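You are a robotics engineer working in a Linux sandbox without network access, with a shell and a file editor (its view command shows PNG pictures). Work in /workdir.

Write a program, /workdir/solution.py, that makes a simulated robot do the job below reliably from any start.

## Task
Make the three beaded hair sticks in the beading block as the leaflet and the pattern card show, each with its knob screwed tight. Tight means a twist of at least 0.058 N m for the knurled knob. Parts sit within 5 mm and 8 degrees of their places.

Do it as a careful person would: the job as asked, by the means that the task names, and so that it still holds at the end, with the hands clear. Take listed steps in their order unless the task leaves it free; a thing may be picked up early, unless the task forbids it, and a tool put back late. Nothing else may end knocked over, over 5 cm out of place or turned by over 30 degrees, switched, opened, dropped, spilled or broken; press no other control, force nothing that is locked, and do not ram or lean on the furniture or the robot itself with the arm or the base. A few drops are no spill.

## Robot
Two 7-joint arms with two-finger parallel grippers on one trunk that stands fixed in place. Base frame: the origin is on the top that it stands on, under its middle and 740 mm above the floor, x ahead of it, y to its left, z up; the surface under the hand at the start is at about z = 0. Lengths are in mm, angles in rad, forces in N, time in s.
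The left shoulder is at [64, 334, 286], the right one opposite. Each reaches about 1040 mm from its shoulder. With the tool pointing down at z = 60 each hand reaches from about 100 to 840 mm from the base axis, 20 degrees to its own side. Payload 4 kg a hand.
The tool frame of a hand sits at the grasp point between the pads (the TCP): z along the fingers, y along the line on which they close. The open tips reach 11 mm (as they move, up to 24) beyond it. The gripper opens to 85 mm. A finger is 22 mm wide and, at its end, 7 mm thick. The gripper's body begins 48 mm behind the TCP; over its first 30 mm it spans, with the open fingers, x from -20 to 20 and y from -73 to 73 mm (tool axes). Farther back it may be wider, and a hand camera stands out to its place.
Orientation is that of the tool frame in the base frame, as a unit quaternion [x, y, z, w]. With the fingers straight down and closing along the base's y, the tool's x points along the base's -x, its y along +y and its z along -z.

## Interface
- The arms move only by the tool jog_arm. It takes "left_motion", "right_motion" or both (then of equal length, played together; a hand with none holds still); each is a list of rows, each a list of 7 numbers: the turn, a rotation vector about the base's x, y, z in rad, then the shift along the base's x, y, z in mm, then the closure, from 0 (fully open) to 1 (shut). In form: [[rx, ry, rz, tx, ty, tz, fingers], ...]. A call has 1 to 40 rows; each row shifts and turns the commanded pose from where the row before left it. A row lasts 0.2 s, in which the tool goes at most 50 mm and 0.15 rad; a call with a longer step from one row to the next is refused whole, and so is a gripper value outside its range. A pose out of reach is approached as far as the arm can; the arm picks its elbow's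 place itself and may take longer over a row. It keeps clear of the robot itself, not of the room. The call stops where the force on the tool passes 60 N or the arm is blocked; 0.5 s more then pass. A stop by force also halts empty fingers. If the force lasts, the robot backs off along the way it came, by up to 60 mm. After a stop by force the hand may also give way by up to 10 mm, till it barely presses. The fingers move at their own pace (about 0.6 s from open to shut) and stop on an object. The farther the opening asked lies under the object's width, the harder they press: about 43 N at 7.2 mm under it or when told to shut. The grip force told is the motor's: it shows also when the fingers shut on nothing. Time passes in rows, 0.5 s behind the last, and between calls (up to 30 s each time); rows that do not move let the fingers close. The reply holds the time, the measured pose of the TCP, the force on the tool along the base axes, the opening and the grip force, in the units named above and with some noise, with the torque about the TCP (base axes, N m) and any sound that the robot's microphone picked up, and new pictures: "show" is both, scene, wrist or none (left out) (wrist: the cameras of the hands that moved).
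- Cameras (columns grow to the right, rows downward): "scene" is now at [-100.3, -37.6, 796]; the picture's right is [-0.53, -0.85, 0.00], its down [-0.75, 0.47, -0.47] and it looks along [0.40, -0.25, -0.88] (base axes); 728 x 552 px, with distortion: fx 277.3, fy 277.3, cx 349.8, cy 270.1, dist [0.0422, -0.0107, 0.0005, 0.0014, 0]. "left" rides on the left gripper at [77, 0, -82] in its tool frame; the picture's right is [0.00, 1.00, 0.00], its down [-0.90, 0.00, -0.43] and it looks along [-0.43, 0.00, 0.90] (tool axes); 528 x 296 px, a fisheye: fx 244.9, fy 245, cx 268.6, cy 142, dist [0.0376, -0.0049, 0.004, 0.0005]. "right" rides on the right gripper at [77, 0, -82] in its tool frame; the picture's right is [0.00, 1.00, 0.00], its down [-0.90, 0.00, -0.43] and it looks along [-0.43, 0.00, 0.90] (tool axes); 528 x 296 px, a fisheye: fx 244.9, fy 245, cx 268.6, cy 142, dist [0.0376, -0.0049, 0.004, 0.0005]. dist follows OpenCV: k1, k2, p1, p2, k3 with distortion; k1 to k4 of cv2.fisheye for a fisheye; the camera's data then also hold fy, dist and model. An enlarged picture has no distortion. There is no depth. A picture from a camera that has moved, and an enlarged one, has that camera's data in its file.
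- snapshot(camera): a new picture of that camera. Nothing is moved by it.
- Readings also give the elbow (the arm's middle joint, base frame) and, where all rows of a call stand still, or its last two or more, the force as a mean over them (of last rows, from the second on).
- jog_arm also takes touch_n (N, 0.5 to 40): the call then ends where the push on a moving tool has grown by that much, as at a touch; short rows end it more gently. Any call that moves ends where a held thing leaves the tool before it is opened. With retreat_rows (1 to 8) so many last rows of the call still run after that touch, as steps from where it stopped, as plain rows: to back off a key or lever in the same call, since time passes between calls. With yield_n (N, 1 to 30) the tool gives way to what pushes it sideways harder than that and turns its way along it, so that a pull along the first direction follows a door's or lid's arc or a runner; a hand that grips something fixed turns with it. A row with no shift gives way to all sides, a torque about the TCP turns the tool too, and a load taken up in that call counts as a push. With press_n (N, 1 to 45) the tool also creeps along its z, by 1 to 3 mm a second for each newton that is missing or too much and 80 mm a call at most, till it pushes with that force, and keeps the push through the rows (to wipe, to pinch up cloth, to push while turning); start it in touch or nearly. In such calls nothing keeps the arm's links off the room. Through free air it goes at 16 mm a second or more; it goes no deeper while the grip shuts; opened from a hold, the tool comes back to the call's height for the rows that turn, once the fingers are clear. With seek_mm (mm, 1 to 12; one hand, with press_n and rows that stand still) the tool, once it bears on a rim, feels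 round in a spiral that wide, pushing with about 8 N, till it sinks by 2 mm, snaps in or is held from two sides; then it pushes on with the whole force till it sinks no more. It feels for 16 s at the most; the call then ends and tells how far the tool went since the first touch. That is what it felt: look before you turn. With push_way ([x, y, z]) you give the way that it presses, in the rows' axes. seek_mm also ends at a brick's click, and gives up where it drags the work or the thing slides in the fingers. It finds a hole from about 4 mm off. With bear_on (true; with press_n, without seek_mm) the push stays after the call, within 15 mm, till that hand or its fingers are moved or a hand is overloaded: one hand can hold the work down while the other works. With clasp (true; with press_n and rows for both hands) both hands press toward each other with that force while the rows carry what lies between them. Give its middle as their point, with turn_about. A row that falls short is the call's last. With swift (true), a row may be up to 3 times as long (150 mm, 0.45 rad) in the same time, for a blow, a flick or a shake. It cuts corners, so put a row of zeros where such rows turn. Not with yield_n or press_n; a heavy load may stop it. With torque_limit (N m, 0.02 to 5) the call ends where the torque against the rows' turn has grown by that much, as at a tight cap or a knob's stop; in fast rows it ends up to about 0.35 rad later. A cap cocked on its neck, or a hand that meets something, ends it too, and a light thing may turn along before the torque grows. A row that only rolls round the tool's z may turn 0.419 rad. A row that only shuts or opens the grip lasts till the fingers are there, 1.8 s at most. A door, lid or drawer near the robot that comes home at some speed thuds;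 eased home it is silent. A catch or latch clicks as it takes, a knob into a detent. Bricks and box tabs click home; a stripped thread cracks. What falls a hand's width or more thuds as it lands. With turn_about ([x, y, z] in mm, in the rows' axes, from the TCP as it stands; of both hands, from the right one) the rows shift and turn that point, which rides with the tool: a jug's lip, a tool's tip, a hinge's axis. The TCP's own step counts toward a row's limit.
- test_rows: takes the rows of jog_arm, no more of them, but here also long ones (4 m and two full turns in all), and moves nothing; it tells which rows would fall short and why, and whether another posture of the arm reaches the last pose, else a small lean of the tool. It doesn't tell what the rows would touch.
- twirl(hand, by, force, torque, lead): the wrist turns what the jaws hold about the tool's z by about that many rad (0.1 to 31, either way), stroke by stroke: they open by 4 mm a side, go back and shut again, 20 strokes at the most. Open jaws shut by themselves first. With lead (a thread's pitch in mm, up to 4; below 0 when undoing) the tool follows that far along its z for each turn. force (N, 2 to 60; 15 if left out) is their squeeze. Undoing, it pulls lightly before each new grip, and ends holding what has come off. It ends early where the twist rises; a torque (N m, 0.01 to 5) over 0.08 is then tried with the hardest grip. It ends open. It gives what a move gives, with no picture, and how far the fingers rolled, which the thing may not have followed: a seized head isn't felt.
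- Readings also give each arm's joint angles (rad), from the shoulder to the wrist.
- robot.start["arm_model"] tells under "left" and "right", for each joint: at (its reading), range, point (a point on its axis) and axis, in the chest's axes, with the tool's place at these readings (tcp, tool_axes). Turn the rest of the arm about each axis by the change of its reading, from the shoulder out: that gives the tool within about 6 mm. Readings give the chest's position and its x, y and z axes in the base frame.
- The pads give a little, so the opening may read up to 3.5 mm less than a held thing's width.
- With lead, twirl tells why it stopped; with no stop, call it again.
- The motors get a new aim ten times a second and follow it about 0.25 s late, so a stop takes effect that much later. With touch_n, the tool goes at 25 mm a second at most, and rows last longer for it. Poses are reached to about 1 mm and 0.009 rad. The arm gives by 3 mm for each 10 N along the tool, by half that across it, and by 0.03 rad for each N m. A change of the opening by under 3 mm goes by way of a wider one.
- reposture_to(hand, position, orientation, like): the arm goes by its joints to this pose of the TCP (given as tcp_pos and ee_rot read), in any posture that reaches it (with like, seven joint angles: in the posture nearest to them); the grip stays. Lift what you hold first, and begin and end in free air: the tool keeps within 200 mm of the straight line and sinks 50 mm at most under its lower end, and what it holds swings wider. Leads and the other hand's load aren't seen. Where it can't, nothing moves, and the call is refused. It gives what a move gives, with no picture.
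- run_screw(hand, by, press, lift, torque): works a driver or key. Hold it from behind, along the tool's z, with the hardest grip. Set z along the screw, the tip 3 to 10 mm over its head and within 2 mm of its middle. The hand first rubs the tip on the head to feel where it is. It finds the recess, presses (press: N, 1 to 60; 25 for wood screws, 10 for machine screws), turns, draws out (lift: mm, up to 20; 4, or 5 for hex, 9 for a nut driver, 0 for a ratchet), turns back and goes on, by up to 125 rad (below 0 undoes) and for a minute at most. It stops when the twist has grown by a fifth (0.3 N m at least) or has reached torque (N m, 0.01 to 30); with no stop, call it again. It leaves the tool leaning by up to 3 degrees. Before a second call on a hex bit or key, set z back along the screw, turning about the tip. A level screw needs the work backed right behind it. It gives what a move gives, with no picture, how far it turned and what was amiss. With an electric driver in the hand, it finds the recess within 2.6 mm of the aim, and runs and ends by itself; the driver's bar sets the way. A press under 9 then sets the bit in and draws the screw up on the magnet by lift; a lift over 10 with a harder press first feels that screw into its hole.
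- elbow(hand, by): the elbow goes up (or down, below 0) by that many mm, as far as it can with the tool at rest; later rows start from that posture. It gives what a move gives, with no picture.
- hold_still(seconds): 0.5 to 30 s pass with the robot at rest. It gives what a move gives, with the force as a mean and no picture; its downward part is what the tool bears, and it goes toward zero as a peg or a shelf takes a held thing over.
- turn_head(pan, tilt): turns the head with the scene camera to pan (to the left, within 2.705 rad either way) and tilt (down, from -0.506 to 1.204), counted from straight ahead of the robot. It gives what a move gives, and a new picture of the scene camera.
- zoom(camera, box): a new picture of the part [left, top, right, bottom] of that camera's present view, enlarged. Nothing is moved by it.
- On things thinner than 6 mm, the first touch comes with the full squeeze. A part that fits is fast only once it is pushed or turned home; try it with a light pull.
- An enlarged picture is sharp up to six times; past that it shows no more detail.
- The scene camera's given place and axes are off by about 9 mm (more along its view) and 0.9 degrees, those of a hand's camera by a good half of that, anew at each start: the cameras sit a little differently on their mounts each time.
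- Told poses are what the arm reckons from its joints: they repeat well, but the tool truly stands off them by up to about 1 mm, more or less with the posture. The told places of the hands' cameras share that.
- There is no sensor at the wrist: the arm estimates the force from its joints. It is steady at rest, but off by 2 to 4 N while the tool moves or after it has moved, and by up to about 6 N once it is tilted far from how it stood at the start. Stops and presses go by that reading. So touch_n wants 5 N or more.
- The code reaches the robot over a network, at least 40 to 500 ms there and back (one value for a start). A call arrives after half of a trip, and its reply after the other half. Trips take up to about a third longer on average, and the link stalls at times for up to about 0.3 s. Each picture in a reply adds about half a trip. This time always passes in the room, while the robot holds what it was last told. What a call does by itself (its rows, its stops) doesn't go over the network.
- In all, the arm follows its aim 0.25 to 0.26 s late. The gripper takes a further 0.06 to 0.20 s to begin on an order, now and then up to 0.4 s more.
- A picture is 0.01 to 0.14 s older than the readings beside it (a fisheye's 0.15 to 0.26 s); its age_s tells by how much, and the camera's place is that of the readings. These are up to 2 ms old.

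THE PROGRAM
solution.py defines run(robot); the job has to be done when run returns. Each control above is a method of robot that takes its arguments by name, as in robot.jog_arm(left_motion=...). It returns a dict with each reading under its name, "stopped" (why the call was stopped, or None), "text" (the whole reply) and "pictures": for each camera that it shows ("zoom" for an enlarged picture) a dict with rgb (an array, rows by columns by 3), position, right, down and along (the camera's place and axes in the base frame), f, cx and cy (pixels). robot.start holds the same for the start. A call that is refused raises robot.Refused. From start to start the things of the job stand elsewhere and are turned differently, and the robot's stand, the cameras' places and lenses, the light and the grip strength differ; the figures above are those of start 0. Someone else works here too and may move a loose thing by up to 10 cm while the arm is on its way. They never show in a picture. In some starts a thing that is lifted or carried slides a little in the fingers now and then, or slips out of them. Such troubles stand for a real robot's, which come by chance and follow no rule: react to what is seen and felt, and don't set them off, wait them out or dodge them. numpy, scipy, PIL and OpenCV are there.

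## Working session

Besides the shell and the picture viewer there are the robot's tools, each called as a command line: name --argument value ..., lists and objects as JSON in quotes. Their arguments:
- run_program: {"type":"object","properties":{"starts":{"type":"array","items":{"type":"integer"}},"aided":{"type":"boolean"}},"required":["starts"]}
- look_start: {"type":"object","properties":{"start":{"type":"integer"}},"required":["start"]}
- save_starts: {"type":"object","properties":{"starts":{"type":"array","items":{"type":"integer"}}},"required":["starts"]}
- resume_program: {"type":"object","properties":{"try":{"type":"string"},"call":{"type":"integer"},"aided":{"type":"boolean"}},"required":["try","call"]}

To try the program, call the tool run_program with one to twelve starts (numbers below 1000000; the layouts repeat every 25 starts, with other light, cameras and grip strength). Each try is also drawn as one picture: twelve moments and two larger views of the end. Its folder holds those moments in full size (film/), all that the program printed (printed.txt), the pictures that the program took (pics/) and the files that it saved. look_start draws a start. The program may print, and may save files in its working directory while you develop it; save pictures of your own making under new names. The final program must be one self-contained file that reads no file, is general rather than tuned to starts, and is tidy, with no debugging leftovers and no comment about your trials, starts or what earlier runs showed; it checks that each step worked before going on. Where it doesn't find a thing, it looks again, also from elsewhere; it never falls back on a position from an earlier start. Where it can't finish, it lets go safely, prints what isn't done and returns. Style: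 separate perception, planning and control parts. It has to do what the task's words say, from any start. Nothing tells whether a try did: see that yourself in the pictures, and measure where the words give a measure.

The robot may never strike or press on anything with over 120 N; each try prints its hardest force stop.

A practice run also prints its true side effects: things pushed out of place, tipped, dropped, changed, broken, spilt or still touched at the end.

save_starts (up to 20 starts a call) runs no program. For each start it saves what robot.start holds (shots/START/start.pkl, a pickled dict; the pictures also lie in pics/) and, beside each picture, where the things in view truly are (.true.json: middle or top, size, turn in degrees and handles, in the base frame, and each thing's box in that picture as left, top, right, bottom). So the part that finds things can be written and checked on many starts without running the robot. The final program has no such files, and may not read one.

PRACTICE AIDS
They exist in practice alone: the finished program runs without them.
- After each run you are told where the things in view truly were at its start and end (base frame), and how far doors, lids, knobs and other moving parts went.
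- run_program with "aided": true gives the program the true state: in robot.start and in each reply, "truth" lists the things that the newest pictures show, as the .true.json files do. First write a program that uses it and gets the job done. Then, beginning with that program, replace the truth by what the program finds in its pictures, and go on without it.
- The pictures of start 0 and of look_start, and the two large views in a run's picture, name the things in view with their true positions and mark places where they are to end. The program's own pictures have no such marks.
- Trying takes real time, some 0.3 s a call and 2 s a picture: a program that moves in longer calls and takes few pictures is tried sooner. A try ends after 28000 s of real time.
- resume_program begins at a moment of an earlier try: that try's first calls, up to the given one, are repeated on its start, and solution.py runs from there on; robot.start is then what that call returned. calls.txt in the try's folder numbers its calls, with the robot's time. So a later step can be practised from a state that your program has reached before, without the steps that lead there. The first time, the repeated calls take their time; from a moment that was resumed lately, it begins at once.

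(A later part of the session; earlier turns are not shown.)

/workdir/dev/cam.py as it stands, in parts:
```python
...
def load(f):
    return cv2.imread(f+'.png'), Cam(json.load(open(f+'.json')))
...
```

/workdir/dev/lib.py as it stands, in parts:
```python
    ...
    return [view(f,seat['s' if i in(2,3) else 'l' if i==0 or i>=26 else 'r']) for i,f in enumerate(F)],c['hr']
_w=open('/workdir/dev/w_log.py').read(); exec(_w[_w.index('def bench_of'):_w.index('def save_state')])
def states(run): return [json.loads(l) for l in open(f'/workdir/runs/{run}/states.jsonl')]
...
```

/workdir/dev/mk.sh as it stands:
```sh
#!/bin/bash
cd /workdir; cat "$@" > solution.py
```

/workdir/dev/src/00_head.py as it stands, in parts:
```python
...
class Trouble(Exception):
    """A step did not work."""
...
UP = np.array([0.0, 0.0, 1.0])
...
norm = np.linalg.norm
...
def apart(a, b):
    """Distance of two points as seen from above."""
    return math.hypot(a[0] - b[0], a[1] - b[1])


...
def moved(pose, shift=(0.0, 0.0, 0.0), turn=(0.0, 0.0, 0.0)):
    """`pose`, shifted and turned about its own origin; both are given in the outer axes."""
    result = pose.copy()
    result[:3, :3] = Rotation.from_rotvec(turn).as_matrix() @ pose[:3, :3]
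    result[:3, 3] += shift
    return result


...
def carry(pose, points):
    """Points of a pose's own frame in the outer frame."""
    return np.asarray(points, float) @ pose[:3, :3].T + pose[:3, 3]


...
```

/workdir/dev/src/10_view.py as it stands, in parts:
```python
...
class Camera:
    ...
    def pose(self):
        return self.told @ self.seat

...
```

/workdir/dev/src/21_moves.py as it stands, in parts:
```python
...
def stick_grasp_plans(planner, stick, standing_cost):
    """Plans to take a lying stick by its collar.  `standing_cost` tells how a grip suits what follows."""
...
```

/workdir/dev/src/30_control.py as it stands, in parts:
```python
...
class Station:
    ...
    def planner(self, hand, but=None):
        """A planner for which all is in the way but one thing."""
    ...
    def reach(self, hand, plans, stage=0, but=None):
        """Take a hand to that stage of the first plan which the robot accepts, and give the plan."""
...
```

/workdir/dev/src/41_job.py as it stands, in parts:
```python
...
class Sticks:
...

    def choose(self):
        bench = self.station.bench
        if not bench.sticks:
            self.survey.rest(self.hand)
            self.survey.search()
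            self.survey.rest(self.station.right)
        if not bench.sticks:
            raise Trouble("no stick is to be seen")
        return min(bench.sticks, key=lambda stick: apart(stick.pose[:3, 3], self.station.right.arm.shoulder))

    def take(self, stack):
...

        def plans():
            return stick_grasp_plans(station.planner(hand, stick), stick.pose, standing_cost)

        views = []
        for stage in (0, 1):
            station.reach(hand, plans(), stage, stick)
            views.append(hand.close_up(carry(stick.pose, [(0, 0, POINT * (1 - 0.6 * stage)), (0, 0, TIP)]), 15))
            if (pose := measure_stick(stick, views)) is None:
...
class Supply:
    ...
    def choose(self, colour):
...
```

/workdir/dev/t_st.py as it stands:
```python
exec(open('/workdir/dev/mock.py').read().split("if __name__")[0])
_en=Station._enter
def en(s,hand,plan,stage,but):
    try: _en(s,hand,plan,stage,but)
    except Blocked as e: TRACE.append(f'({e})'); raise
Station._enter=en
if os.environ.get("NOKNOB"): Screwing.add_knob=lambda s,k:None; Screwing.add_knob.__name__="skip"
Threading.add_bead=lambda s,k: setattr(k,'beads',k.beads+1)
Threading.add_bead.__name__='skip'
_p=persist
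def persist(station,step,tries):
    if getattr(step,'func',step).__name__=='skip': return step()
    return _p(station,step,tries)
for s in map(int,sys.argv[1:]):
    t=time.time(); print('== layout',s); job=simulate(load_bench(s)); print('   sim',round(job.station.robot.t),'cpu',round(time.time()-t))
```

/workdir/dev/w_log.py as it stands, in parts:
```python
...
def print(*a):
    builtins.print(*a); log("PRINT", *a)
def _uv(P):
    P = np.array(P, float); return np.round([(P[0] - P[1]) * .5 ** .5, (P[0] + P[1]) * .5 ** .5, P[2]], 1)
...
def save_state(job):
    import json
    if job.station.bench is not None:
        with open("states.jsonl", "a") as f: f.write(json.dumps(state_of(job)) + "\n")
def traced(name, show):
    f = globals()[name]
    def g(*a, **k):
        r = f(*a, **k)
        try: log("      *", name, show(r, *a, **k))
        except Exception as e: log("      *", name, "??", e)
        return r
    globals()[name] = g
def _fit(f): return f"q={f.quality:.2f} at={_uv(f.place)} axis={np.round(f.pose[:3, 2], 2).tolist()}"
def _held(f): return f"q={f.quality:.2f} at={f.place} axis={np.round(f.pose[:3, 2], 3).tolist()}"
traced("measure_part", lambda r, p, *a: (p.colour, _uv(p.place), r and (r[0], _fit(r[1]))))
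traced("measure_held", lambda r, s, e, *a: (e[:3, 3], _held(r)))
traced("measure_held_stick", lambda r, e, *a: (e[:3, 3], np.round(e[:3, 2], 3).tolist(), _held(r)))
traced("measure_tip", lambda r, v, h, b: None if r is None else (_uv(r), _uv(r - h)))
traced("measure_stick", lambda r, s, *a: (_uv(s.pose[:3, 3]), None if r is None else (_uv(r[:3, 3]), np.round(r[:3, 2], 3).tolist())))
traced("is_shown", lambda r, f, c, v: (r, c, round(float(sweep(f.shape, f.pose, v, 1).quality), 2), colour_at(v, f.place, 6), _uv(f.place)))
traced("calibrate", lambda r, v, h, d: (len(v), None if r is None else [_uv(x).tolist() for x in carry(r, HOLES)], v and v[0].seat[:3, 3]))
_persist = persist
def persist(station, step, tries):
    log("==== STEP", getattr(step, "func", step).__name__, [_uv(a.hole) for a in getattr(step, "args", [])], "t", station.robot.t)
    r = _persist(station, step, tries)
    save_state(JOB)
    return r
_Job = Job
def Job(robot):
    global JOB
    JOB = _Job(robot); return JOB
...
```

```bash
cd /workdir; python - <<'E'
p='dev/src/41_job.py'; s=open(p).read()
s=s.replace('''        return min(bench.sticks, key=lambda stick: apart(stick.pose[:3, 3], self.station.right.arm.shoulder))
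''','''        row = sorted(bench.sticks, key=lambda stick: apart(stick.pose[:3, 3], self.station.right.arm.shoulder))
        return row[1 if len(row) > 2 else 0]
''').replace('''    def choose(self):
        bench = self.station.bench
        if not bench.sticks:''','''    def choose(self):
        """The middle stick first, which makes room for the hand; then the one by the right arm."""
        bench = self.station.bench
        if not bench.sticks:''')
s=s.replace('''        def plans():
            return stick_grasp_plans(station.planner(hand, stick), stick.pose, standing_cost)

        views = []
        for stage in (0, 1):
            station.reach(hand, plans(), stage, stick)
''','''        def plans(rise=0.0):
            return stick_grasp_plans(station.planner(hand, stick), moved(stick.pose, rise * UP), standing_cost)

        views = []
        for stage, rise in enumerate((max(20 - stick.pose[2, 3], 0), 0)):
            station.reach(hand, plans(rise), stage, stick)
''')
open(p,'w').write(s)
E
(NOKNOB=1 python dev/t_st.py 0 2 4 6 8 10 > /tmp/a.txt &  NOKNOB=1 python dev/t_st.py 1 3 5 7 9 11 > /tmp/b.txt; wait); cat /tmp/a.txt /tmp/b.txt | grep -v "run None" | sed 's/take://g; s/insert:/I /g' | cut -c1-200 | head -70;  sed -n '/^class Stick/,/^def /p' dev/src/12_parts.py
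```

```text
== layout 0
  stand 506  36s | f-0 l-10 c6 g9 z35 6s | f-0 l-10 c5 g8 z35 1s | f-0 l-10 c5 g8 z35 1s | I f-15 l80 c2 g40 z117 11s | I f-15 l80 c1 g40 z117 1s 
  stand 431  40s | f-1 l-19 c5 g9 z36 10s [cpu1.6] | f-0 l-20 c3 g9 z36 1s | f-0 l-20 c3 g9 z36 1s | I f-23 l70 c2 g40 z121 10s | I f-23 l70 c1 g40 z121 1s 
  stand 356  41s | f-1 l-20 c4 g10 z34 10s [cpu1.6] | f-0 l-20 c2 g10 z34 1s | f-0 l-20 c2 g10 z34 1s | I f-30 l70 c3 g40 z119 12s | I f-30 l70 c1 g40 z119 1s 
   sim 153 cpu 8
== layout 2
  stand 504  36s | f0 l-10 c6 g9 z35 6s | f-0 l-10 c5 g9 z35 1s | f-0 l-10 c5 g9 z35 1s | I f-15 l80 c2 g40 z117 11s | I f-15 l80 c1 g40 z117 1s 
  stand 429  40s | f-0 l-20 c5 g8 z36 10s [cpu1.6] | f-0 l-20 c3 g9 z36 1s | f-0 l-20 c3 g9 z36 1s | I f-23 l70 c2 g40 z121 10s | I f-23 l70 c1 g40 z121 1s 
  stand 354  41s | f0 l-20 c4 g10 z34 10s [cpu1.8] | f-0 l-20 c2 g9 z34 1s | f-0 l-20 c2 g9 z34 1s | I f-30 l70 c3 g40 z119 12s | I f-30 l70 c1 g40 z119 1s 
   sim 153 cpu 9
== layout 4
  stand 505  35s | f0 l-20 c6 g6 z33 6s | f-0 l-20 c5 g6 z33 1s | f-0 l-20 c5 g6 z33 1s | I f-23 l70 c2 g40 z119 11s | I f-23 l70 c1 g40 z119 1s 
  stand 430  38s | f-0 l-20 c5 g9 z36 9s [cpu1.6] | f-0 l-20 c3 g9 z36 1s | f-0 l-20 c3 g9 z36 1s | I f-23 l70 c2 g40 z121 10s | I f-23 l70 c1 g40 z121 1s 
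  stand 355  42s | f-0 l-20 c4 g10 z34 10s [cpu1.8] | f-0 l-20 c2 g10 z34 1s | f-0 l-20 c2 g10 z34 1s | I f-23 l70 c3 g33 z119 12s | I f-23 l70 c1 g33 z119 1s 
   sim 152 cpu 9
== layout 6
  stand 504  36s | f-0 l-10 c6 g8 z35 6s | f-0 l-10 c5 g8 z35 1s | f-0 l-10 c5 g8 z35 1s | I f-15 l80 c2 g40 z117 11s | I f-15 l80 c1 g40 z117 1s 
  stand 429  40s | f-1 l-19 c5 g9 z36 10s [cpu1.6] | f-0 l-20 c3 g9 z36 1s | f-0 l-20 c3 g9 z36 1s | I f-23 l70 c2 g40 z121 11s | I f-23 l70 c1 g40 z121 1s 
  stand 354  42s | f0 l-20 c4 g9 z34 10s [cpu1.8] | f-0 l-20 c2 g9 z34 1s | f-0 l-20 c2 g9 z34 1s | I f-23 l70 c3 g33 z119 12s | I f-23 l70 c1 g33 z119 1s 
   sim 154 cpu 9
== layout 8
  stand 506  36s | f-0 l-10 c6 g8 z35 6s | f0 l-10 c5 g7 z35 1s | f0 l-10 c5 g7 z35 1s | I f-15 l80 c2 g40 z117 11s | I f-15 l80 c1 g40 z117 1s 
  stand 431  40s | f-1 l-19 c5 g9 z36 10s [cpu1.6] | f0 l-20 c3 g9 z36 1s | f0 l-20 c3 g9 z36 1s | I f-22 l70 c2 g40 z121 10s | I f-22 l70 c1 g40 z121 1s 
  stand 356  41s | f0 l-20 c4 g10 z34 10s [cpu1.8] | f0 l-20 c2 g10 z34 1s | f0 l-20 c2 g10 z34 1s | I f-30 l70 c3 g40 z119 12s | I f-30 l70 c1 g40 z119 1s 
   sim 153 cpu 9
== layout 10
  stand 505  36s | f-0 l-10 c6 g8 z35 6s | f-0 l-10 c5 g8 z35 1s | f-0 l-10 c5 g8 z35 1s | I f-15 l80 c2 g40 z117 11s | I f-15 l80 c1 g40 z117 1s 
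  stand 430  40s | f0 l-20 c5 g9 z36 10s [cpu1.6] | f-0 l-20 c3 g9 z36 1s | f-0 l-20 c3 g9 z36 1s | I f-23 l70 c2 g40 z121 10s | I f-23 l70 c1 g40 z121 1s 
  stand 355  41s | f-0 l-20 c4 g10 z34 10s [cpu1.8] | f-0 l-20 c2 g10 z34 1s | f-0 l-20 c2 g10 z34 1s | I f-30 l70 c3 g40 z119 12s | I f-30 l70 c1 g40 z119 1s 
   sim 153 cpu 9
== layout 1
  stand 505  36s | f-0 l-10 c6 g9 z35 6s | f0 l-10 c5 g9 z35 1s | f0 l-10 c5 g9 z35 1s | I f-15 l80 c2 g40 z117 11s | I f-15 l80 c1 g40 z117 1s 
  stand 430  40s | f-0 l-20 c5 g9 z36 10s [cpu1.5] | f0 l-20 c3 g9 z36 1s | f0 l-20 c3 g9 z36 1s | I f-22 l70 c2 g40 z121 10s | I f-22 l70 c1 g40 z121 1s 
  stand 355  41s | f0 l-20 c4 g9 z34 10s [cpu1.6] | f0 l-20 c2 g10 z34 1s | f0 l-20 c2 g10 z34 1s | I f-30 l70 c3 g40 z119 12s | I f-30 l70 c1 g40 z119 1s 
   sim 153 cpu 8
== layout 3
  stand 504  36s | f0 l-20 c5 g6 z33 6s | f-0 l-20 c5 g6 z33 1s | f-0 l-20 c5 g6 z33 1s | I f-23 l70 c2 g40 z119 11s | I f-23 l70 c1 g40 z119 1s 
  stand 429  38s | f0 l-20 c5 g9 z36 9s [cpu1.6] | f-0 l-20 c3 g9 z36 1s | f-0 l-20 c3 g9 z36 1s | I f-23 l70 c2 g40 z121 10s | I f-23 l70 c1 g40 z121 1s 
  stand 354  41s | f0 l-20 c4 g10 z34 10s [cpu1.7] | f-0 l-20 c2 g9 z34 1s | f-0 l-20 c2 g9 z34 1s | I f-30 l70 c3 g40 z119 12s | I f-30 l70 c1 g40 z119 1s 
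   sim 152 cpu 8
== layout 5
  stand 504  36s | f-1 l-10 c6 g9 z35 6s | f-0 l-10 c5 g8 z35 1s | f-0 l-10 c5 g8 z35 1s | I f-15 l80 c2 g40 z117 11s | I f-15 l80 c1 g40 z117 1s 
  stand 429  40s | f-1 l-20 c5 g9 z36 10s [cpu1.7] | f-0 l-20 c3 g9 z36 1s | f-0 l-20 c3 g9 z36 1s | I f-23 l70 c2 g40 z121 10s | I f-23 l70 c1 g40 z121 1s 
  stand 354  41s | f-0 l-20 c4 g9 z34 10s [cpu1.7] | f-0 l-20 c2 g9 z34 1s | f-0 l-20 c2 g9 z34 1s | I f-30 l70 c3 g40 z119 12s | I f-30 l70 c1 g40 z119 1s 
   sim 153 cpu 9
== layout 7
  stand 505  36s | f-0 l-10 c6 g9 z35 6s | f0 l-10 c5 g9 z35 1s | f0 l-10 c5 g9 z35 1s | I f-15 l80 c2 g40 z117 11s | I f-15 l80 c1 g40 z117 1s 
  stand 430  40s | f-1 l-19 c5 g8 z37 10s [cpu1.6] | f0 l-20 c3 g9 z36 1s | f0 l-20 c3 g9 z36 1s | I f-22 l70 c2 g40 z121 10s | I f-22 l70 c1 g40 z121 1s 
  stand 355  41s | f-0 l-20 c4 g10 z34 10s [cpu1.7] | f0 l-20 c2 g10 z34 1s | f0 l-20 c2 g10 z34 1s | I f-30 l70 c3 g40 z119 12s | I f-30 l70 c1 g40 z119 1s 
   sim 153 cpu 9
== layout 9
  stand 505  36s | f0 l-20 c5 g7 z33 6s | f-0 l-20 c5 g6 z33 1s | f-0 l-20 c5 g6 z33 1s | I f-15 l70 c2 g40 z119 11s | I f-15 l70 c1 g40 z119 1s 
  stand 430  39s | f0 l-20 c5 g9 z36 9s [cpu1.7] | f-0 l-20 c3 g9 z36 1s | f-0 l-20 c3 g9 z36 1s | I f-23 l70 c2 g40 z121 11s | I f-23 l70 c1 g40 z121 1s 
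  stand 355  42s | f0 l-20 c4 g11 z34 10s [cpu1.8] | f-0 l-20 c2 g9 z34 1s | f-0 l-20 c2 g9 z34 1s | I f-23 l70 c3 g33 z119 12s | I f-23 l70 c1 g33 z119 1s 
   sim 152 cpu 10
== layout 11
  stand 506  36s | f-0 l-10 c6 g9 z35 6s | f0 l-10 c5 g9 z35 1s | f0 l-10 c5 g9 z35 1s | I f-15 l80 c2 g40 z117 11s | I f-15 l80 c1 g40 z117 1s 
  stand 431  40s | f-1 l-20 c5 g9 z36 10s [cpu1.5] | f0 l-20 c3 g9 z36 1s | f0 l-20 c3 g9 z36 1s | I f-22 l70 c2 g40 z121 10s | I f-22 l70 c1 g40 z121 1s 
  stand 356  41s | f0 l-20 c4 g10 z34 10s [cpu1.7] | f0 l-20 c2 g10 z34 1s | f0 l-20 c2 g10 z34 1s | I f-30 l70 c3 g40 z119 12s | I f-30 l70 c1 g40 z119 1s 
   sim 153 cpu 8
class Stick:
    """A lying stick.  Until it is seen from near by, its place is unsure along the line of sight."""
    pose: np.ndarray
    seen_from: np.ndarray

    def box(self):
        return stick_box(self.pose, 8)

    def is_near(self, other):
        return abs(self.pose[:3, 2] @ other.pose[:3, 2]) > 0.9 and other.box().distance(self.pose[:3, 3]) < 16

    def cradle(self):
        """The piece of the cradle under its shaft."""
        on_table = frame(at_height(self.pose[:3, 3], 0), UP, at_height(self.pose[:3, 2], 0))
        return Box.spanning(on_table, (0, -28, POINT), (24, 28, 0), pad=4)


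def stick_box(pose, radius=COLLAR):
```

```bash
cd /workdir; python - <<'E'
import json,glob
f=sorted(glob.glob('shots/3/pics/*.true.json'))[0]
d=json.load(open(f)); print(d['things'][:3]); print([t['name'] if 'name' in t else t.keys() for t in d['things']])
E
sed -n 1,140p dev/src/12_parts.py
```

```text
[{'name': 'hair stick', 'centre': [29.0, -210.0, 20.0], 'size': [12.0, 12.0, 168.0], 'yaw': 45.0, 'tilt': 90, 'foot_top_z': [12.0, 27.0], 'box': [131, -138, 161, -108]}, {'name': 'cube bead', 'centre': [605.0, -658.0, 7.0], 'size': [20.0, 20.0, 14.0], 'yaw': 55.0, 'tilt': 0, 'foot_top_z': [0.0, 14.0], 'box': [33, 145, 41, 152]}, {'name': 'disc bead', 'centre': [462.0, -403.0, 5.0], 'size': [19.0, 19.0, 9.0], 'yaw': 170.0, 'tilt': 0, 'foot_top_z': [0.0, 9.0], 'box': [85, 82, 95, 93]}]
['hair stick', 'cube bead', 'disc bead', 'barrel bead', 'hexagon bead', 'hair stick', 'barrel bead', 'hexagon bead', 'cube bead', 'disc bead', 'hair stick', 'disc bead', 'cube bead', 'hexagon bead', 'barrel bead', 'knurled knob']


# ---- Beads and knobs -----------------------------------------------------------------

@dataclass(eq=False)
class Part:
    """A bead or knob on the table.  `fit` is its pose, once it has been seen from near by."""
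    colour: str
    place: np.ndarray
    votes: int = 1
    fit: Fit = None

    @property
    def shape(self):
        return KIT[self.colour]

    @property
    def is_sure(self):
        """Marks on the pale table can pass for a white bead in a view or two."""
        return self.colour != "white" or self.votes > 2 or self.fit is not None

    def box(self):
        return Box.rod(self.place - UP, self.place + UP, self.shape.radius + (1 if self.fit else 2.5))


def alike(colour, other):
    return colour == other or (colour in GOLDEN and other in GOLDEN)


def in_plain_sight(eye, point, solids):
    way = point + np.linspace(0, 0.85, 60)[:, None] * (eye - point)
    return all(solid.distance(way).min() > 0 for solid in solids)


def coloured_spots(rgb, step):
    """Colour and pixels of each patch that has a part's size."""
    hue, saturation, value = hsv(smooth(rgb, 0.7))
    for names in [GOLDEN] + [(name,) for name in HUES if name not in GOLDEN]:
        golden = names == GOLDEN
        off = np.abs(wrap(hue - np.mean([HUES[name] for name in names]), 360))
        mask = (off < (11 if golden else 15)) & (saturation > (0.42 if golden else 0.3)) & (value > 0.15)
        mask = cv2.morphologyEx(np.uint8(mask), cv2.MORPH_CLOSE, np.ones((3, 3), np.uint8))
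        for patch in blobs(mask):
            sides = sorted(cv2.minAreaRect(np.float32(np.column_stack(patch) * step))[1])
            if 70 < len(patch[0]) * step ** 2 < 650 and sides[0] > 8 and sides[1] < 36:
                yield hue_name(np.median(hue[patch])) if golden else names[0], patch


def white_spots(rgb, step, on_mat):
    """A white bead shows as a dark hole in a ring that is bright all round."""
    _, saturation, value = hsv(rgb)
    ring, value = ring_kernel(5, 6.5, step), smooth(value, 1 / step)
    level, tint = (cv2.filter2D(channel, -1, ring) for channel in (value, saturation))
    around = cv2.filter2D(value, -1, ring_kernel(13, 18, step))
    hole = (cv2.erode(value, np.uint8(ring > 0)) - value) / (level + 0.01)
    hole *= (tint < 0.22) & (level > 0.35) & (level > around * np.where(on_mat, 1.1, 0.92))
    return [("white", ([row], [column])) for row, column in peaks(hole, 0.05, 8)]


def spot_parts(views, area, solids, mat):
    """The parts that the views show within a grid of points, best attested first."""
    points, step = area + 10 * UP, norm(area[0, 1] - area[0, 0])
    on_mat = mat.box.distance(area) < 1 if mat else False
    groups = []
    for view in views:
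        rgb = view.sample(points)
        for colour, patch in [*coloured_spots(rgb, step), *white_spots(rgb, step, on_mat)]:
            point = points[patch].mean(0)
            if unit(view.eye - point)[2] < 0.6 or not in_plain_sight(view.eye, point, solids):
                continue
            top = (9 if colour == "white" else 7) + (MAT_HEIGHT if mat and mat.inside(point) > 0 else 0)
            point = view.on_level(view.project(point), top)
            group = next((group for group in groups
                          if alike(group[0][0], colour) and apart(group[0][1], point) < 13), None)
            if group is None:
                groups.append(group := [])
            group.append((colour, point))
    parts = []
    for group in sorted(groups, key=lambda group: (group[0][0] == "white", -len(group))):
        colours, places = zip(*group)
        part = Part(max(colours, key=colours.count), np.median(places, axis=0), len(group))
        if all(apart(part.place, other.place) > 12 for other in parts):
            parts.append(part)
    return sorted(parts, key=lambda part: -part.votes)


def upright_poses(shape, place, floor):
    return [(frame(at_height(place, floor + shape.height / 2), heading(spin)), LEVEL + turning(UP))
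            for spin in np.arange(0, shape.pitch - 0.1, 0.2)]


def resting_poses(shape, place, mat):
    """Each way that a part can rest at a place, with the freedoms that it then has."""
    depth = mat.inside(place) if mat else -100
    for floor in [0.0] * bool(depth < 3) + [MAT_HEIGHT] * bool(depth > -6):
        yield from upright_poses(shape, place, floor)
        for way in np.arange(0, math.pi * (2 if shape.has_top else 1), 0.2):
            yield frame(at_height(place, floor + shape.width / 2), UP, heading(way)), LEVEL + turning(UP)
    if -shape.radius - 3 < depth < 4:
        hinge = np.cross(mat.inward(place), UP)
        for slope in (0.35, 0.6, 0.85):
            height = shape.width / 2 * math.sin(slope) + shape.height / 2 * (math.cos(slope) - 1)
            for pose, _ in upright_poses(shape, place, height):
                pose = moved(pose, turn=hinge * slope)
                yield pose, LEVEL + turning(hinge) + sliding(UP) + turning(pose[:3, 2]) * (not shape.is_round)


def locate(shape, guesses, views, reach):
    """The best fit to all views, from pairs of a rough pose and its freedoms."""
    rough = []
    for pose, freedoms in guesses:
        pose = sweep(shape, pose, views[-1], reach).pose
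        rough.append((sum(sweep(shape, pose, view, 1).evidence for view in views), pose, freedoms))
    rough.sort(key=lambda entry: -entry[0])
    return best_of(refine(shape, pose, views, freedoms) for _, pose, freedoms in rough[:5])


def colour_at(view, place, radius):
    disc = grid(frame(place, view.pose[:3, 0], view.eye - place), (-radius, radius), (-radius, radius), 0.5)
    return colour_of(view.sample(disc))


def is_shown(fit, colour, view):
    """Whether a view has both the edges and the colour of a fit."""
    return sweep(fit.shape, fit.pose, view, 1).quality > 0.24 and alike(colour, colour_at(view, fit.place, 6))


def measure_part(part, views, mat):
    """The part's colour and pose from close views, or None if it is not at its place."""
    fits = {colour: locate(KIT[colour], resting_poses(KIT[colour], part.place, mat), views,
                           3 if part.fit else 8)
            for colour in KIT if alike(colour, part.colour)}
    colour = max(fits, key=lambda name: fits[name].evidence + 4 * (name == part.colour))
    return (colour, fits[colour]) if is_shown(fits[colour], colour, views[-1]) else None


def measure_held(shape, expected, tool, view):
    """A held part's pose in the tool's frame.  Between the pads it can only slide and swing."""
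    pose, hinge = tool @ expected, tool[:3, 1]
    ahead = unit(np.cross(hinge, pose[:3, 2]))
```

```bash
cd /workdir; sed -n 140,260p dev/src/12_parts.py; cat dev/src/10_view.py
```

```text
    ahead = unit(np.cross(hinge, pose[:3, 2]))

    def fit_with(swings, freedoms):
        slides = [moved(pose, ahead * k, hinge * swing) for k in np.arange(-7, 7.1, 0.5) for swing in swings]
        rough = max(slides, key=lambda trial: sweep(shape, trial, view, 0).evidence - 0.5 * norm(trial - pose))
        return refine(shape, rough, [view], sliding(ahead, hinge) + freedoms, stiffness=0.3)

    straight, swung = fit_with([0], []), fit_with(np.arange(-0.3, 0.31, 0.1), turning(hinge))
    fit = swung if swung.quality > straight.quality + 0.06 else straight
    return Fit(shape, inverse(tool) @ fit.pose, fit.found, fit.sought)


# ---- Sticks --------------------------------------------------------------------------

@dataclass(eq=False)
class Stick:
    """A lying stick.  Until it is seen from near by, its place is unsure along the line of sight."""
    pose: np.ndarray
    seen_from: np.ndarray

    def box(self):
        return stick_box(self.pose, 8)

    def is_near(self, other):
        return abs(self.pose[:3, 2] @ other.pose[:3, 2]) > 0.9 and other.box().distance(self.pose[:3, 3]) < 16

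    def cradle(self):
        """The piece of the cradle under its shaft."""
        on_table = frame(at_height(self.pose[:3, 3], 0), UP, at_height(self.pose[:3, 2], 0))
        return Box.spanning(on_table, (0, -28, POINT), (24, 28, 0), pad=4)


def stick_box(pose, radius=COLLAR):
    return Box.rod(*carry(pose, [(0, 0, POINT), (0, 0, TIP)]), radius)


def line_strength(image, way, length, middles):
    """How far lines at `middles` pixels along `way` all stand out from both their sides."""
    def nearby(source, distance, direction):
        return np.roll(source, np.round(-distance * heading(direction)[:2]).astype(int), (1, 0))

    line = np.mean([nearby(image, k, way) for k in np.linspace(-length / 2, length / 2, 9)], axis=0)
    line -= np.maximum(nearby(line, 4, way + math.pi / 2), nearby(line, 4, way - math.pi / 2))
    return np.min([nearby(line, middle, way) for middle in middles], axis=0)


def spot_sticks(view, others, area, solids):
    """The lying sticks in a view, each a dark line that goes on as a golden one.  Other views tell their height."""
    points, step = area + 14 * UP, norm(area[0, 1] - area[0, 0])
    hue, saturation, value = hsv(view.sample(points))
    dark = smooth(-np.log(value + 0.1) / 2, 0.6)
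    gold = smooth(saturation * (np.abs(hue - HUES["brass"] - 3) < 10) * (value > 0.2), 0.6)
    ways = np.arange(0, 2 * math.pi, deg(3))
    scores = np.array([np.minimum(line_strength(dark, way, 30 / step, np.array([-75, -48, -21]) / step),
                                  line_strength(gold, way, 24 / step, np.array([18, 50]) / step))
                       for way in ways])
    row = frame((0, 0, 0), area[0, 1] - area[0, 0])
    sticks = []
    for at in peaks(scores.max(0), 0.06, 4)[:12]:
        way = carry(row, heading(ways[scores[:, at[0], at[1]].argmax()]))
        stick = Stick(frame(points[at], UP, way), view.eye)
        if in_plain_sight(view.eye, points[at], solids) and not any(map(stick.is_near, sticks)):
            ends = carry(stick.pose, [(0, 0, POINT), (0, 0, TIP)])
            helpers = [other for other in others if other is not view and other.shows(ends, 10).all()]
            stick.pose = measure_stick(stick, helpers + [view])
            sticks += [stick] * (stick.pose is not None)
    return sticks


def shows_pin(pose, view):
    """Whether a golden line stands out from its surroundings where a stick has its pin."""
    across = unit(np.cross(pose[:3, 2], view.eye - pose[:3, 3]))
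    line = carry(pose, [(0, 0, z) for z in range(15, 56, 4)])
    hue, saturation, _ = hsv(view.sample(line + np.array([-8, 8, -1, 0, 1])[:, None, None] * across))
    return (abs(np.median(hue[2:]) - HUES["brass"] - 3) < 8
            and np.median(saturation[2:].max(0) - saturation[:2].max(0)) > 0.1)


def measure_stick(stick, views):
    """A lying stick's pose, in its cradle or on the table, or None if it is not there."""
    place, along = stick.pose[:3, 3], unit(at_height(stick.pose[:3, 2], 0))
    sight, across = place - stick.seen_from, np.cross(UP, along)
    guesses = []
    for height, slide, swing in itertools.product((20.0, COLLAR), (-4, 6, 16), np.arange(-0.06, 0.07, 0.03)):
        pose = moved(frame(place, UP, along), sight * (height - place[2]) / sight[2] + slide * along, swing * UP)
        guesses.append((pose, LEVEL + sliding(UP) + turning(UP, across, by=0.015)))
    fit = locate(STICK, guesses, views, 7)
    is_there = sweep(STICK, fit.pose, views[-1], 1).quality > 0.24 and shows_pin(fit.pose, views[-1])
    return fit.pose if is_there else None


def measure_held_stick(expected, tool, views):
    """A held stick's pose in the tool's frame."""
    pose = tool @ expected
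    along, hinge = pose[:3, 2], tool[:3, 1]
    across = np.cross(hinge, along)
    slides = [moved(pose, along * k + across * m, hinge * swing)
              for k in np.arange(-9, 9.1, 1.5) for m in (0, -3, 3) for swing in np.arange(-0.18, 0.19, 0.045)]
    slides.sort(key=lambda trial: norm(trial - pose) - sum(sweep(STICK, trial, view, 0).evidence for view in views))
    freedoms = sliding(along, across, hinge) + turning(hinge, across, by=0.012)
    fit = best_of(refine(STICK, trial, views, freedoms, stiffness=0.3) for trial in [pose, *slides[:3]])
    return Fit(STICK, inverse(tool) @ fit.pose, fit.found, fit.sought)


def tip_height(hole):
    return hole[2] - HOLE_DEPTH + TIP - POINT


def measure_tip(view, hole, bare):
    """The tip of the stick that stands loosely in a hole, with `bare` mm of its pin showing."""
    pin = Shape([(radius, z - TIP) for radius, z in [(PIN_END[0][0], TIP - min(bare, 25)), *PIN_END]])
    place = at_height(hole, tip_height(hole))
    for reach in (8, 1.5):
        place = sweep(pin, frame(place, z=place - hole), view, reach).place
    fit = refine(pin, frame(place, z=place - hole), [view], LEVEL)
    golden = colour_at(view, fit.place - 3 * UP, 1.5) in GOLDEN
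    return fit.place if fit.quality > 0.38 and golden else None


# ======================================================================================
# Perception
# ======================================================================================

class Camera:
    """A lens at a told pose.  `seat`, shared by all pictures of one camera, corrects the pose."""

    def __init__(self, picture, seat, told=None):
        self.told = frame(picture["position"], picture["right"], picture["along"]) if told is None else told
        self.seat = seat
        self.focal = np.array([picture["f"], picture.get("fy", picture["f"])], float)
        self.centre = np.array([picture["cx"], picture["cy"]], float) - 0.5
        self.fisheye = picture.get("model") == "fisheye"
        self.dist = np.array(picture.get("dist", np.zeros(5)), float)
        self.size = np.array(picture["rgb"].shape[1::-1])

    @property
    def pose(self):
        return self.told @ self.seat

    @property
    def eye(self):
        return self.pose[:3, 3]

    def project(self, points):
        pose, k = self.pose, self.dist
        local = (np.asarray(points, float) - pose[:3, 3]) @ pose[:3, :3]
        flat, depth = local[..., :2], local[..., 2:]
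        if self.fisheye:
            radius = np.maximum(norm(flat, axis=-1, keepdims=True), 1e-9)
            angle = np.arctan2(radius, depth)
            flat = flat * angle / radius * np.polyval([*k[::-1], 1], angle ** 2)
        else:
            flat = flat / np.maximum(depth, 1.0)
            if k.any():
                square = np.minimum(np.sum(flat ** 2, axis=-1, keepdims=True), 4.0)
                skew = k[[3, 2]]
                flat = (flat * (np.polyval([k[4], k[1], k[0], 1], square) + 2 * (flat @ skew)[..., None])
                        + skew * square)
        return flat * self.focal + self.centre

    def rays(self, pixels):
        flat = ((np.asarray(pixels, float) - self.centre) / self.focal).reshape(-1, 1, 2)
        undo = cv2.fisheye.undistortPoints if self.fisheye else cv2.undistortPoints
        flat = undo(flat, np.eye(3), self.dist).reshape(np.shape(pixels))
        return unit(np.concatenate([flat, np.ones_like(flat[..., :1])], -1) @ self.pose[:3, :3].T)

    def on_level(self, pixels, z):
        rays = self.rays(pixels)
        return self.eye + rays * (z - self.eye[2]) / np.minimum(rays[..., 2:], -1e-3)

    def shows(self, points, border=0):
        pixels = self.project(points)
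        return np.all((pixels >= border) & (pixels <= self.size - 1 - border), axis=-1)

    def scale(self, point):
        """Pixels to the mm at a point."""
        return norm(self.project(point + self.pose[:3, 0]) - self.project(point))


class View(Camera):
    """A picture, freed of its colour cast."""

    def __init__(self, picture, seat):
        super().__init__(picture, seat)
        rgb = picture["rgb"].astype(np.float32) / 255
        some = rgb[::3, ::3].reshape(-1, 3)
        pale = some[(some.min(1) > 0.8 * some.max(1)) & (some.max(1) > 0.4) & (some.max(1) < 0.98)]
        if len(pale) > 200:
            white = pale[pale.sum(1) >= np.median(pale.sum(1))].mean(0)
            rgb *= white.mean() / white
        self.rgb = rgb
        self._edges = {}

    def sample(self, points):
        """The colours at a grid of points; black where the picture does not reach."""
        return cv2.remap(self.rgb, self.project(points).astype(np.float32), None, cv2.INTER_LINEAR)

    def edges(self, blur, spread=0.0):
        """How clearly an edge runs through each pixel, as a vector at twice the edge's angle."""
        key = round(max(blur, 0.8), 1), round(spread, 1)
        if key not in self._edges:
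            if spread:
                self._edges[key] = cv2.GaussianBlur(self.edges(blur), (0, 0), spread)
            else:
                tones = np.log(cv2.GaussianBlur(self.rgb, (0, 0), key[0]) + 0.08)
                tones = 2 * tones - tones.mean(2, keepdims=True)
                across, down = (cv2.Sobel(tones, -1, *order) * key[0] / 8 for order in ((1, 0), (0, 1)))
                xx, yy, xy = (np.sum(a * b, 2) for a, b in ((across, across), (down, down), (across, down)))
                strength = np.sqrt(xx + yy) + 1e-6
                half = 0.02 + 3 * np.median(strength)
                self._edges[key] = np.dstack([yy - xx, -2 * xy]) / (strength * (strength + half))[..., None]
        return self._edges[key]


def grid(pose, x_range, y_range, step):
    """Points in rows on the xy plane of a pose."""
    x, y = np.meshgrid(*map(np.arange, *zip(x_range, y_range), np.broadcast_to(step, 2)))
    return carry(pose, np.dstack([x, y, np.zeros_like(x)]))


def smooth(image, sigma):
    return cv2.GaussianBlur(image.astype(np.float32), (0, 0), sigma)


def hsv(rgb):
    """Hue in degrees, saturation and value."""
    return cv2.split(cv2.cvtColor(rgb, cv2.COLOR_RGB2HSV))


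def peaks(score, least, spacing):
    """Rows and columns of the local maxima above `least`, highest first."""
    around = cv2.dilate(score, np.ones((2 * spacing + 1,) * 2, np.uint8))
    found = np.argwhere((score >= around) & (score > least))
    return [tuple(at) for at in found[np.argsort(-score[tuple(found.T)])]]


def blobs(mask):
    """Rows and columns of each connected patch of a mask."""
    count, labels, boxes, _ = cv2.connectedComponentsWithStats(mask.astype(np.uint8), connectivity=4)
    for label in range(1, count):
        left, top, width, height, area = boxes[label]
        if area >= 6:
            rows, columns = np.nonzero(labels[top:top + height, left:left + width] == label)
            yield rows + top, columns + left


def ring_kernel(inner, outer, step):
    ticks = np.arange(-math.ceil(outer / step), math.ceil(outer / step) + 1) * step
    radius = np.hypot(*np.meshgrid(ticks, ticks))
    kernel = ((radius >= inner) & (radius <= outer)).astype(np.float32)
    return kernel / kernel.sum()


def meeting_point(eyes, rays):
    """The point nearest to all rays; the last but one axis counts the rays."""
    across = np.eye(3) - rays[..., :, None] * rays[..., None, :]
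    pull = (across @ np.asarray(eyes)[..., None]).sum(-3)
    return np.linalg.solve(across.sum(-3) + 1e-9 * np.eye(3), pull)[..., 0]


# ---- Fitting a known shape to the edges in pictures ----------------------------------

def edge_match(shape, pose, view, edges, shifts=np.zeros((1, 2))):
    """For each shift in the picture: the edge length that is found, and the length looked for."""
    middles, spans, weights = shape.edges(pose, view.eye)
    start, end = view.project([middles - spans / 2, middles + spans / 2])
    x, y = (end - start).T
    length = np.hypot(x, y) + 1e-9
    weights = weights * length / view.scale(pose[:3, 3])
    way = np.column_stack([x * x - y * y, 2 * x * y]) * (weights / length ** 2)[:, None]
    pixels = ((start + end) / 2 + shifts[:, None]).astype(np.float32)
    inside = np.all((pixels[0] >= 0) & (pixels[0] < view.size), axis=1)
    found = cv2.remap(edges, pixels, None, cv2.INTER_LINEAR)
    return np.einsum("sij,ij->s", found, way), weights[inside].sum()


@dataclass
class Fit:
    shape: Shape
    pose: np.ndarray
    found: float
    sought: float

    @property
    def evidence(self):
        """Edges that show speak for the pose, and those that are missing against it."""
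        return self.found - 0.25 * self.sought

    @property
    def quality(self):
        return self.found / max(self.sought, 1.0)

    @property
    def place(self):
        return self.pose[:3, 3]


def sweep(shape, pose, view, reach, at=(0.0, 0.0, 0.0)):
    """The best fit among level shifts of a pose by up to `reach`; `at` is the point that counts."""
    point = carry(pose, at)
    scale = view.scale(point)
    ticks = np.arange(-reach, reach + 0.01, 0.5)
    shifts = np.array([(x, y) for x in ticks for y in ticks if math.hypot(x, y) <= reach]) * scale
    shifts = shifts[np.argsort(norm(shifts, axis=1))]
    found, sought = edge_match(shape, pose, view, view.edges(0.2 * scale, 0.3 * scale), shifts)
    best = np.argmax(found)
    shift = view.on_level(view.project(point) + shifts[best], point[2]) - point
    return Fit(shape, moved(pose, shift), found[best], sought)


def refine(shape, pose, views, freedoms, stiffness=0.0):
    """The best fit near a pose.

    Each freedom is a shift and a turn of about the size to try; `stiffness` is the evidence
    that one such step has to bring.
    """
    freedoms = np.array([np.concatenate(freedom) for freedom in freedoms], float)
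    maps = [view.edges(0.2 * view.scale(pose[:3, 3])) for view in views]

    def fit_at(steps):
        change = steps @ freedoms
        trial = moved(pose, change[:3], change[3:])
        found, sought = zip(*(edge_match(shape, trial, *pair) for pair in zip(views, maps)))
        return Fit(shape, trial, float(np.sum(found)), sum(sought))

    count = len(freedoms)
    best = minimize(lambda steps: stiffness * steps @ steps - fit_at(steps).evidence, np.zeros(count),
                    method="Nelder-Mead",
                    options={"initial_simplex": np.vstack([np.zeros(count), np.eye(count)]),
                             "xatol": 0.04, "fatol": 0.02})
    return fit_at(best.x)


def sliding(*directions):
    return [(0.5 * np.asarray(direction), np.zeros(3)) for direction in directions]


def turning(*axes, by=0.06):
    return [(np.zeros(3), by * np.asarray(axis)) for axis in axes]


def best_of(fits):
    return max(fits, key=lambda fit: fit.evidence)


LEVEL = sliding((1, 0, 0), (0, 1, 0))
```

```bash
cd /workdir; python - <<'E'
p='dev/w_log.py'; s=open(p).read()
s=s.replace('''def _fit(f):''','''def _true(P, name=""):
    T = [t for t in (JOB.station.robot.truth or []) if name in t["name"]]
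    if not T: return ""
    t = min(T, key=lambda t: norm(np.array(t["centre"]) - P))
    return f"TRUE {t['name']} {_uv(t['centre'])} tilt {t.get('tilt')} yaw {t.get('yaw')}"
def _fit(f):''')
s=s.replace('''r and (r[0], _fit(r[1]))))''','''r and (r[0], _fit(r[1])), _true(p.place)))''')
s=s.replace('''(e[:3, 3], _held(r)))''','''(e[:3, 3], _held(r), _uv(carry(a[0], r.place)), _true(carry(a[0], r.place))))''')
s=s.replace('''np.round(e[:3, 2], 3).tolist(), _held(r)))''','''np.round(e[:3, 2], 3).tolist(), _held(r), _uv(carry(a[0] @ r.pose, (0, 0, -22))), _true(carry(a[0], r.place), "stick")))''')
s=s.replace('''(_uv(r), _uv(r - h)))''','''(_uv(r), _uv(r - h), _true(h, "stick")))''')
s=s.replace('''np.round(r[:3, 2], 3).tolist())))''','''np.round(r[:3, 2], 3).tolist()), _true(s.pose[:3, 3], "stick")))''')
s=s.replace('''_uv(f.place)))
traced("calibrate"''','''_uv(f.place), _true(f.place)))
traced("calibrate"''')
s=s.replace('''    save_state(JOB)
    return r''','''    save_state(JOB)
    STEPS.append(1)
    if len(STEPS) == STOP_AFTER: raise Trouble("dev stop")
    return r
STEPS, STOP_AFTER = [], 0''')
open(p,'w').write(s)
E
echo 'STOP_AFTER = 7' > dev/w_stop.py; dev/mk.sh dev/src/*.py dev/w_log.py dev/w_stop.py; python -c "import solution"; 
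(nohup python dev/mock.py q 0 2 4 6 8 10 > /tmp/m0.txt 2>&1 &) ; (nohup python dev/mock.py q 1 3 5 7 9 11 > /tmp/m1.txt 2>&1 &)
```

```text
(no output)
```

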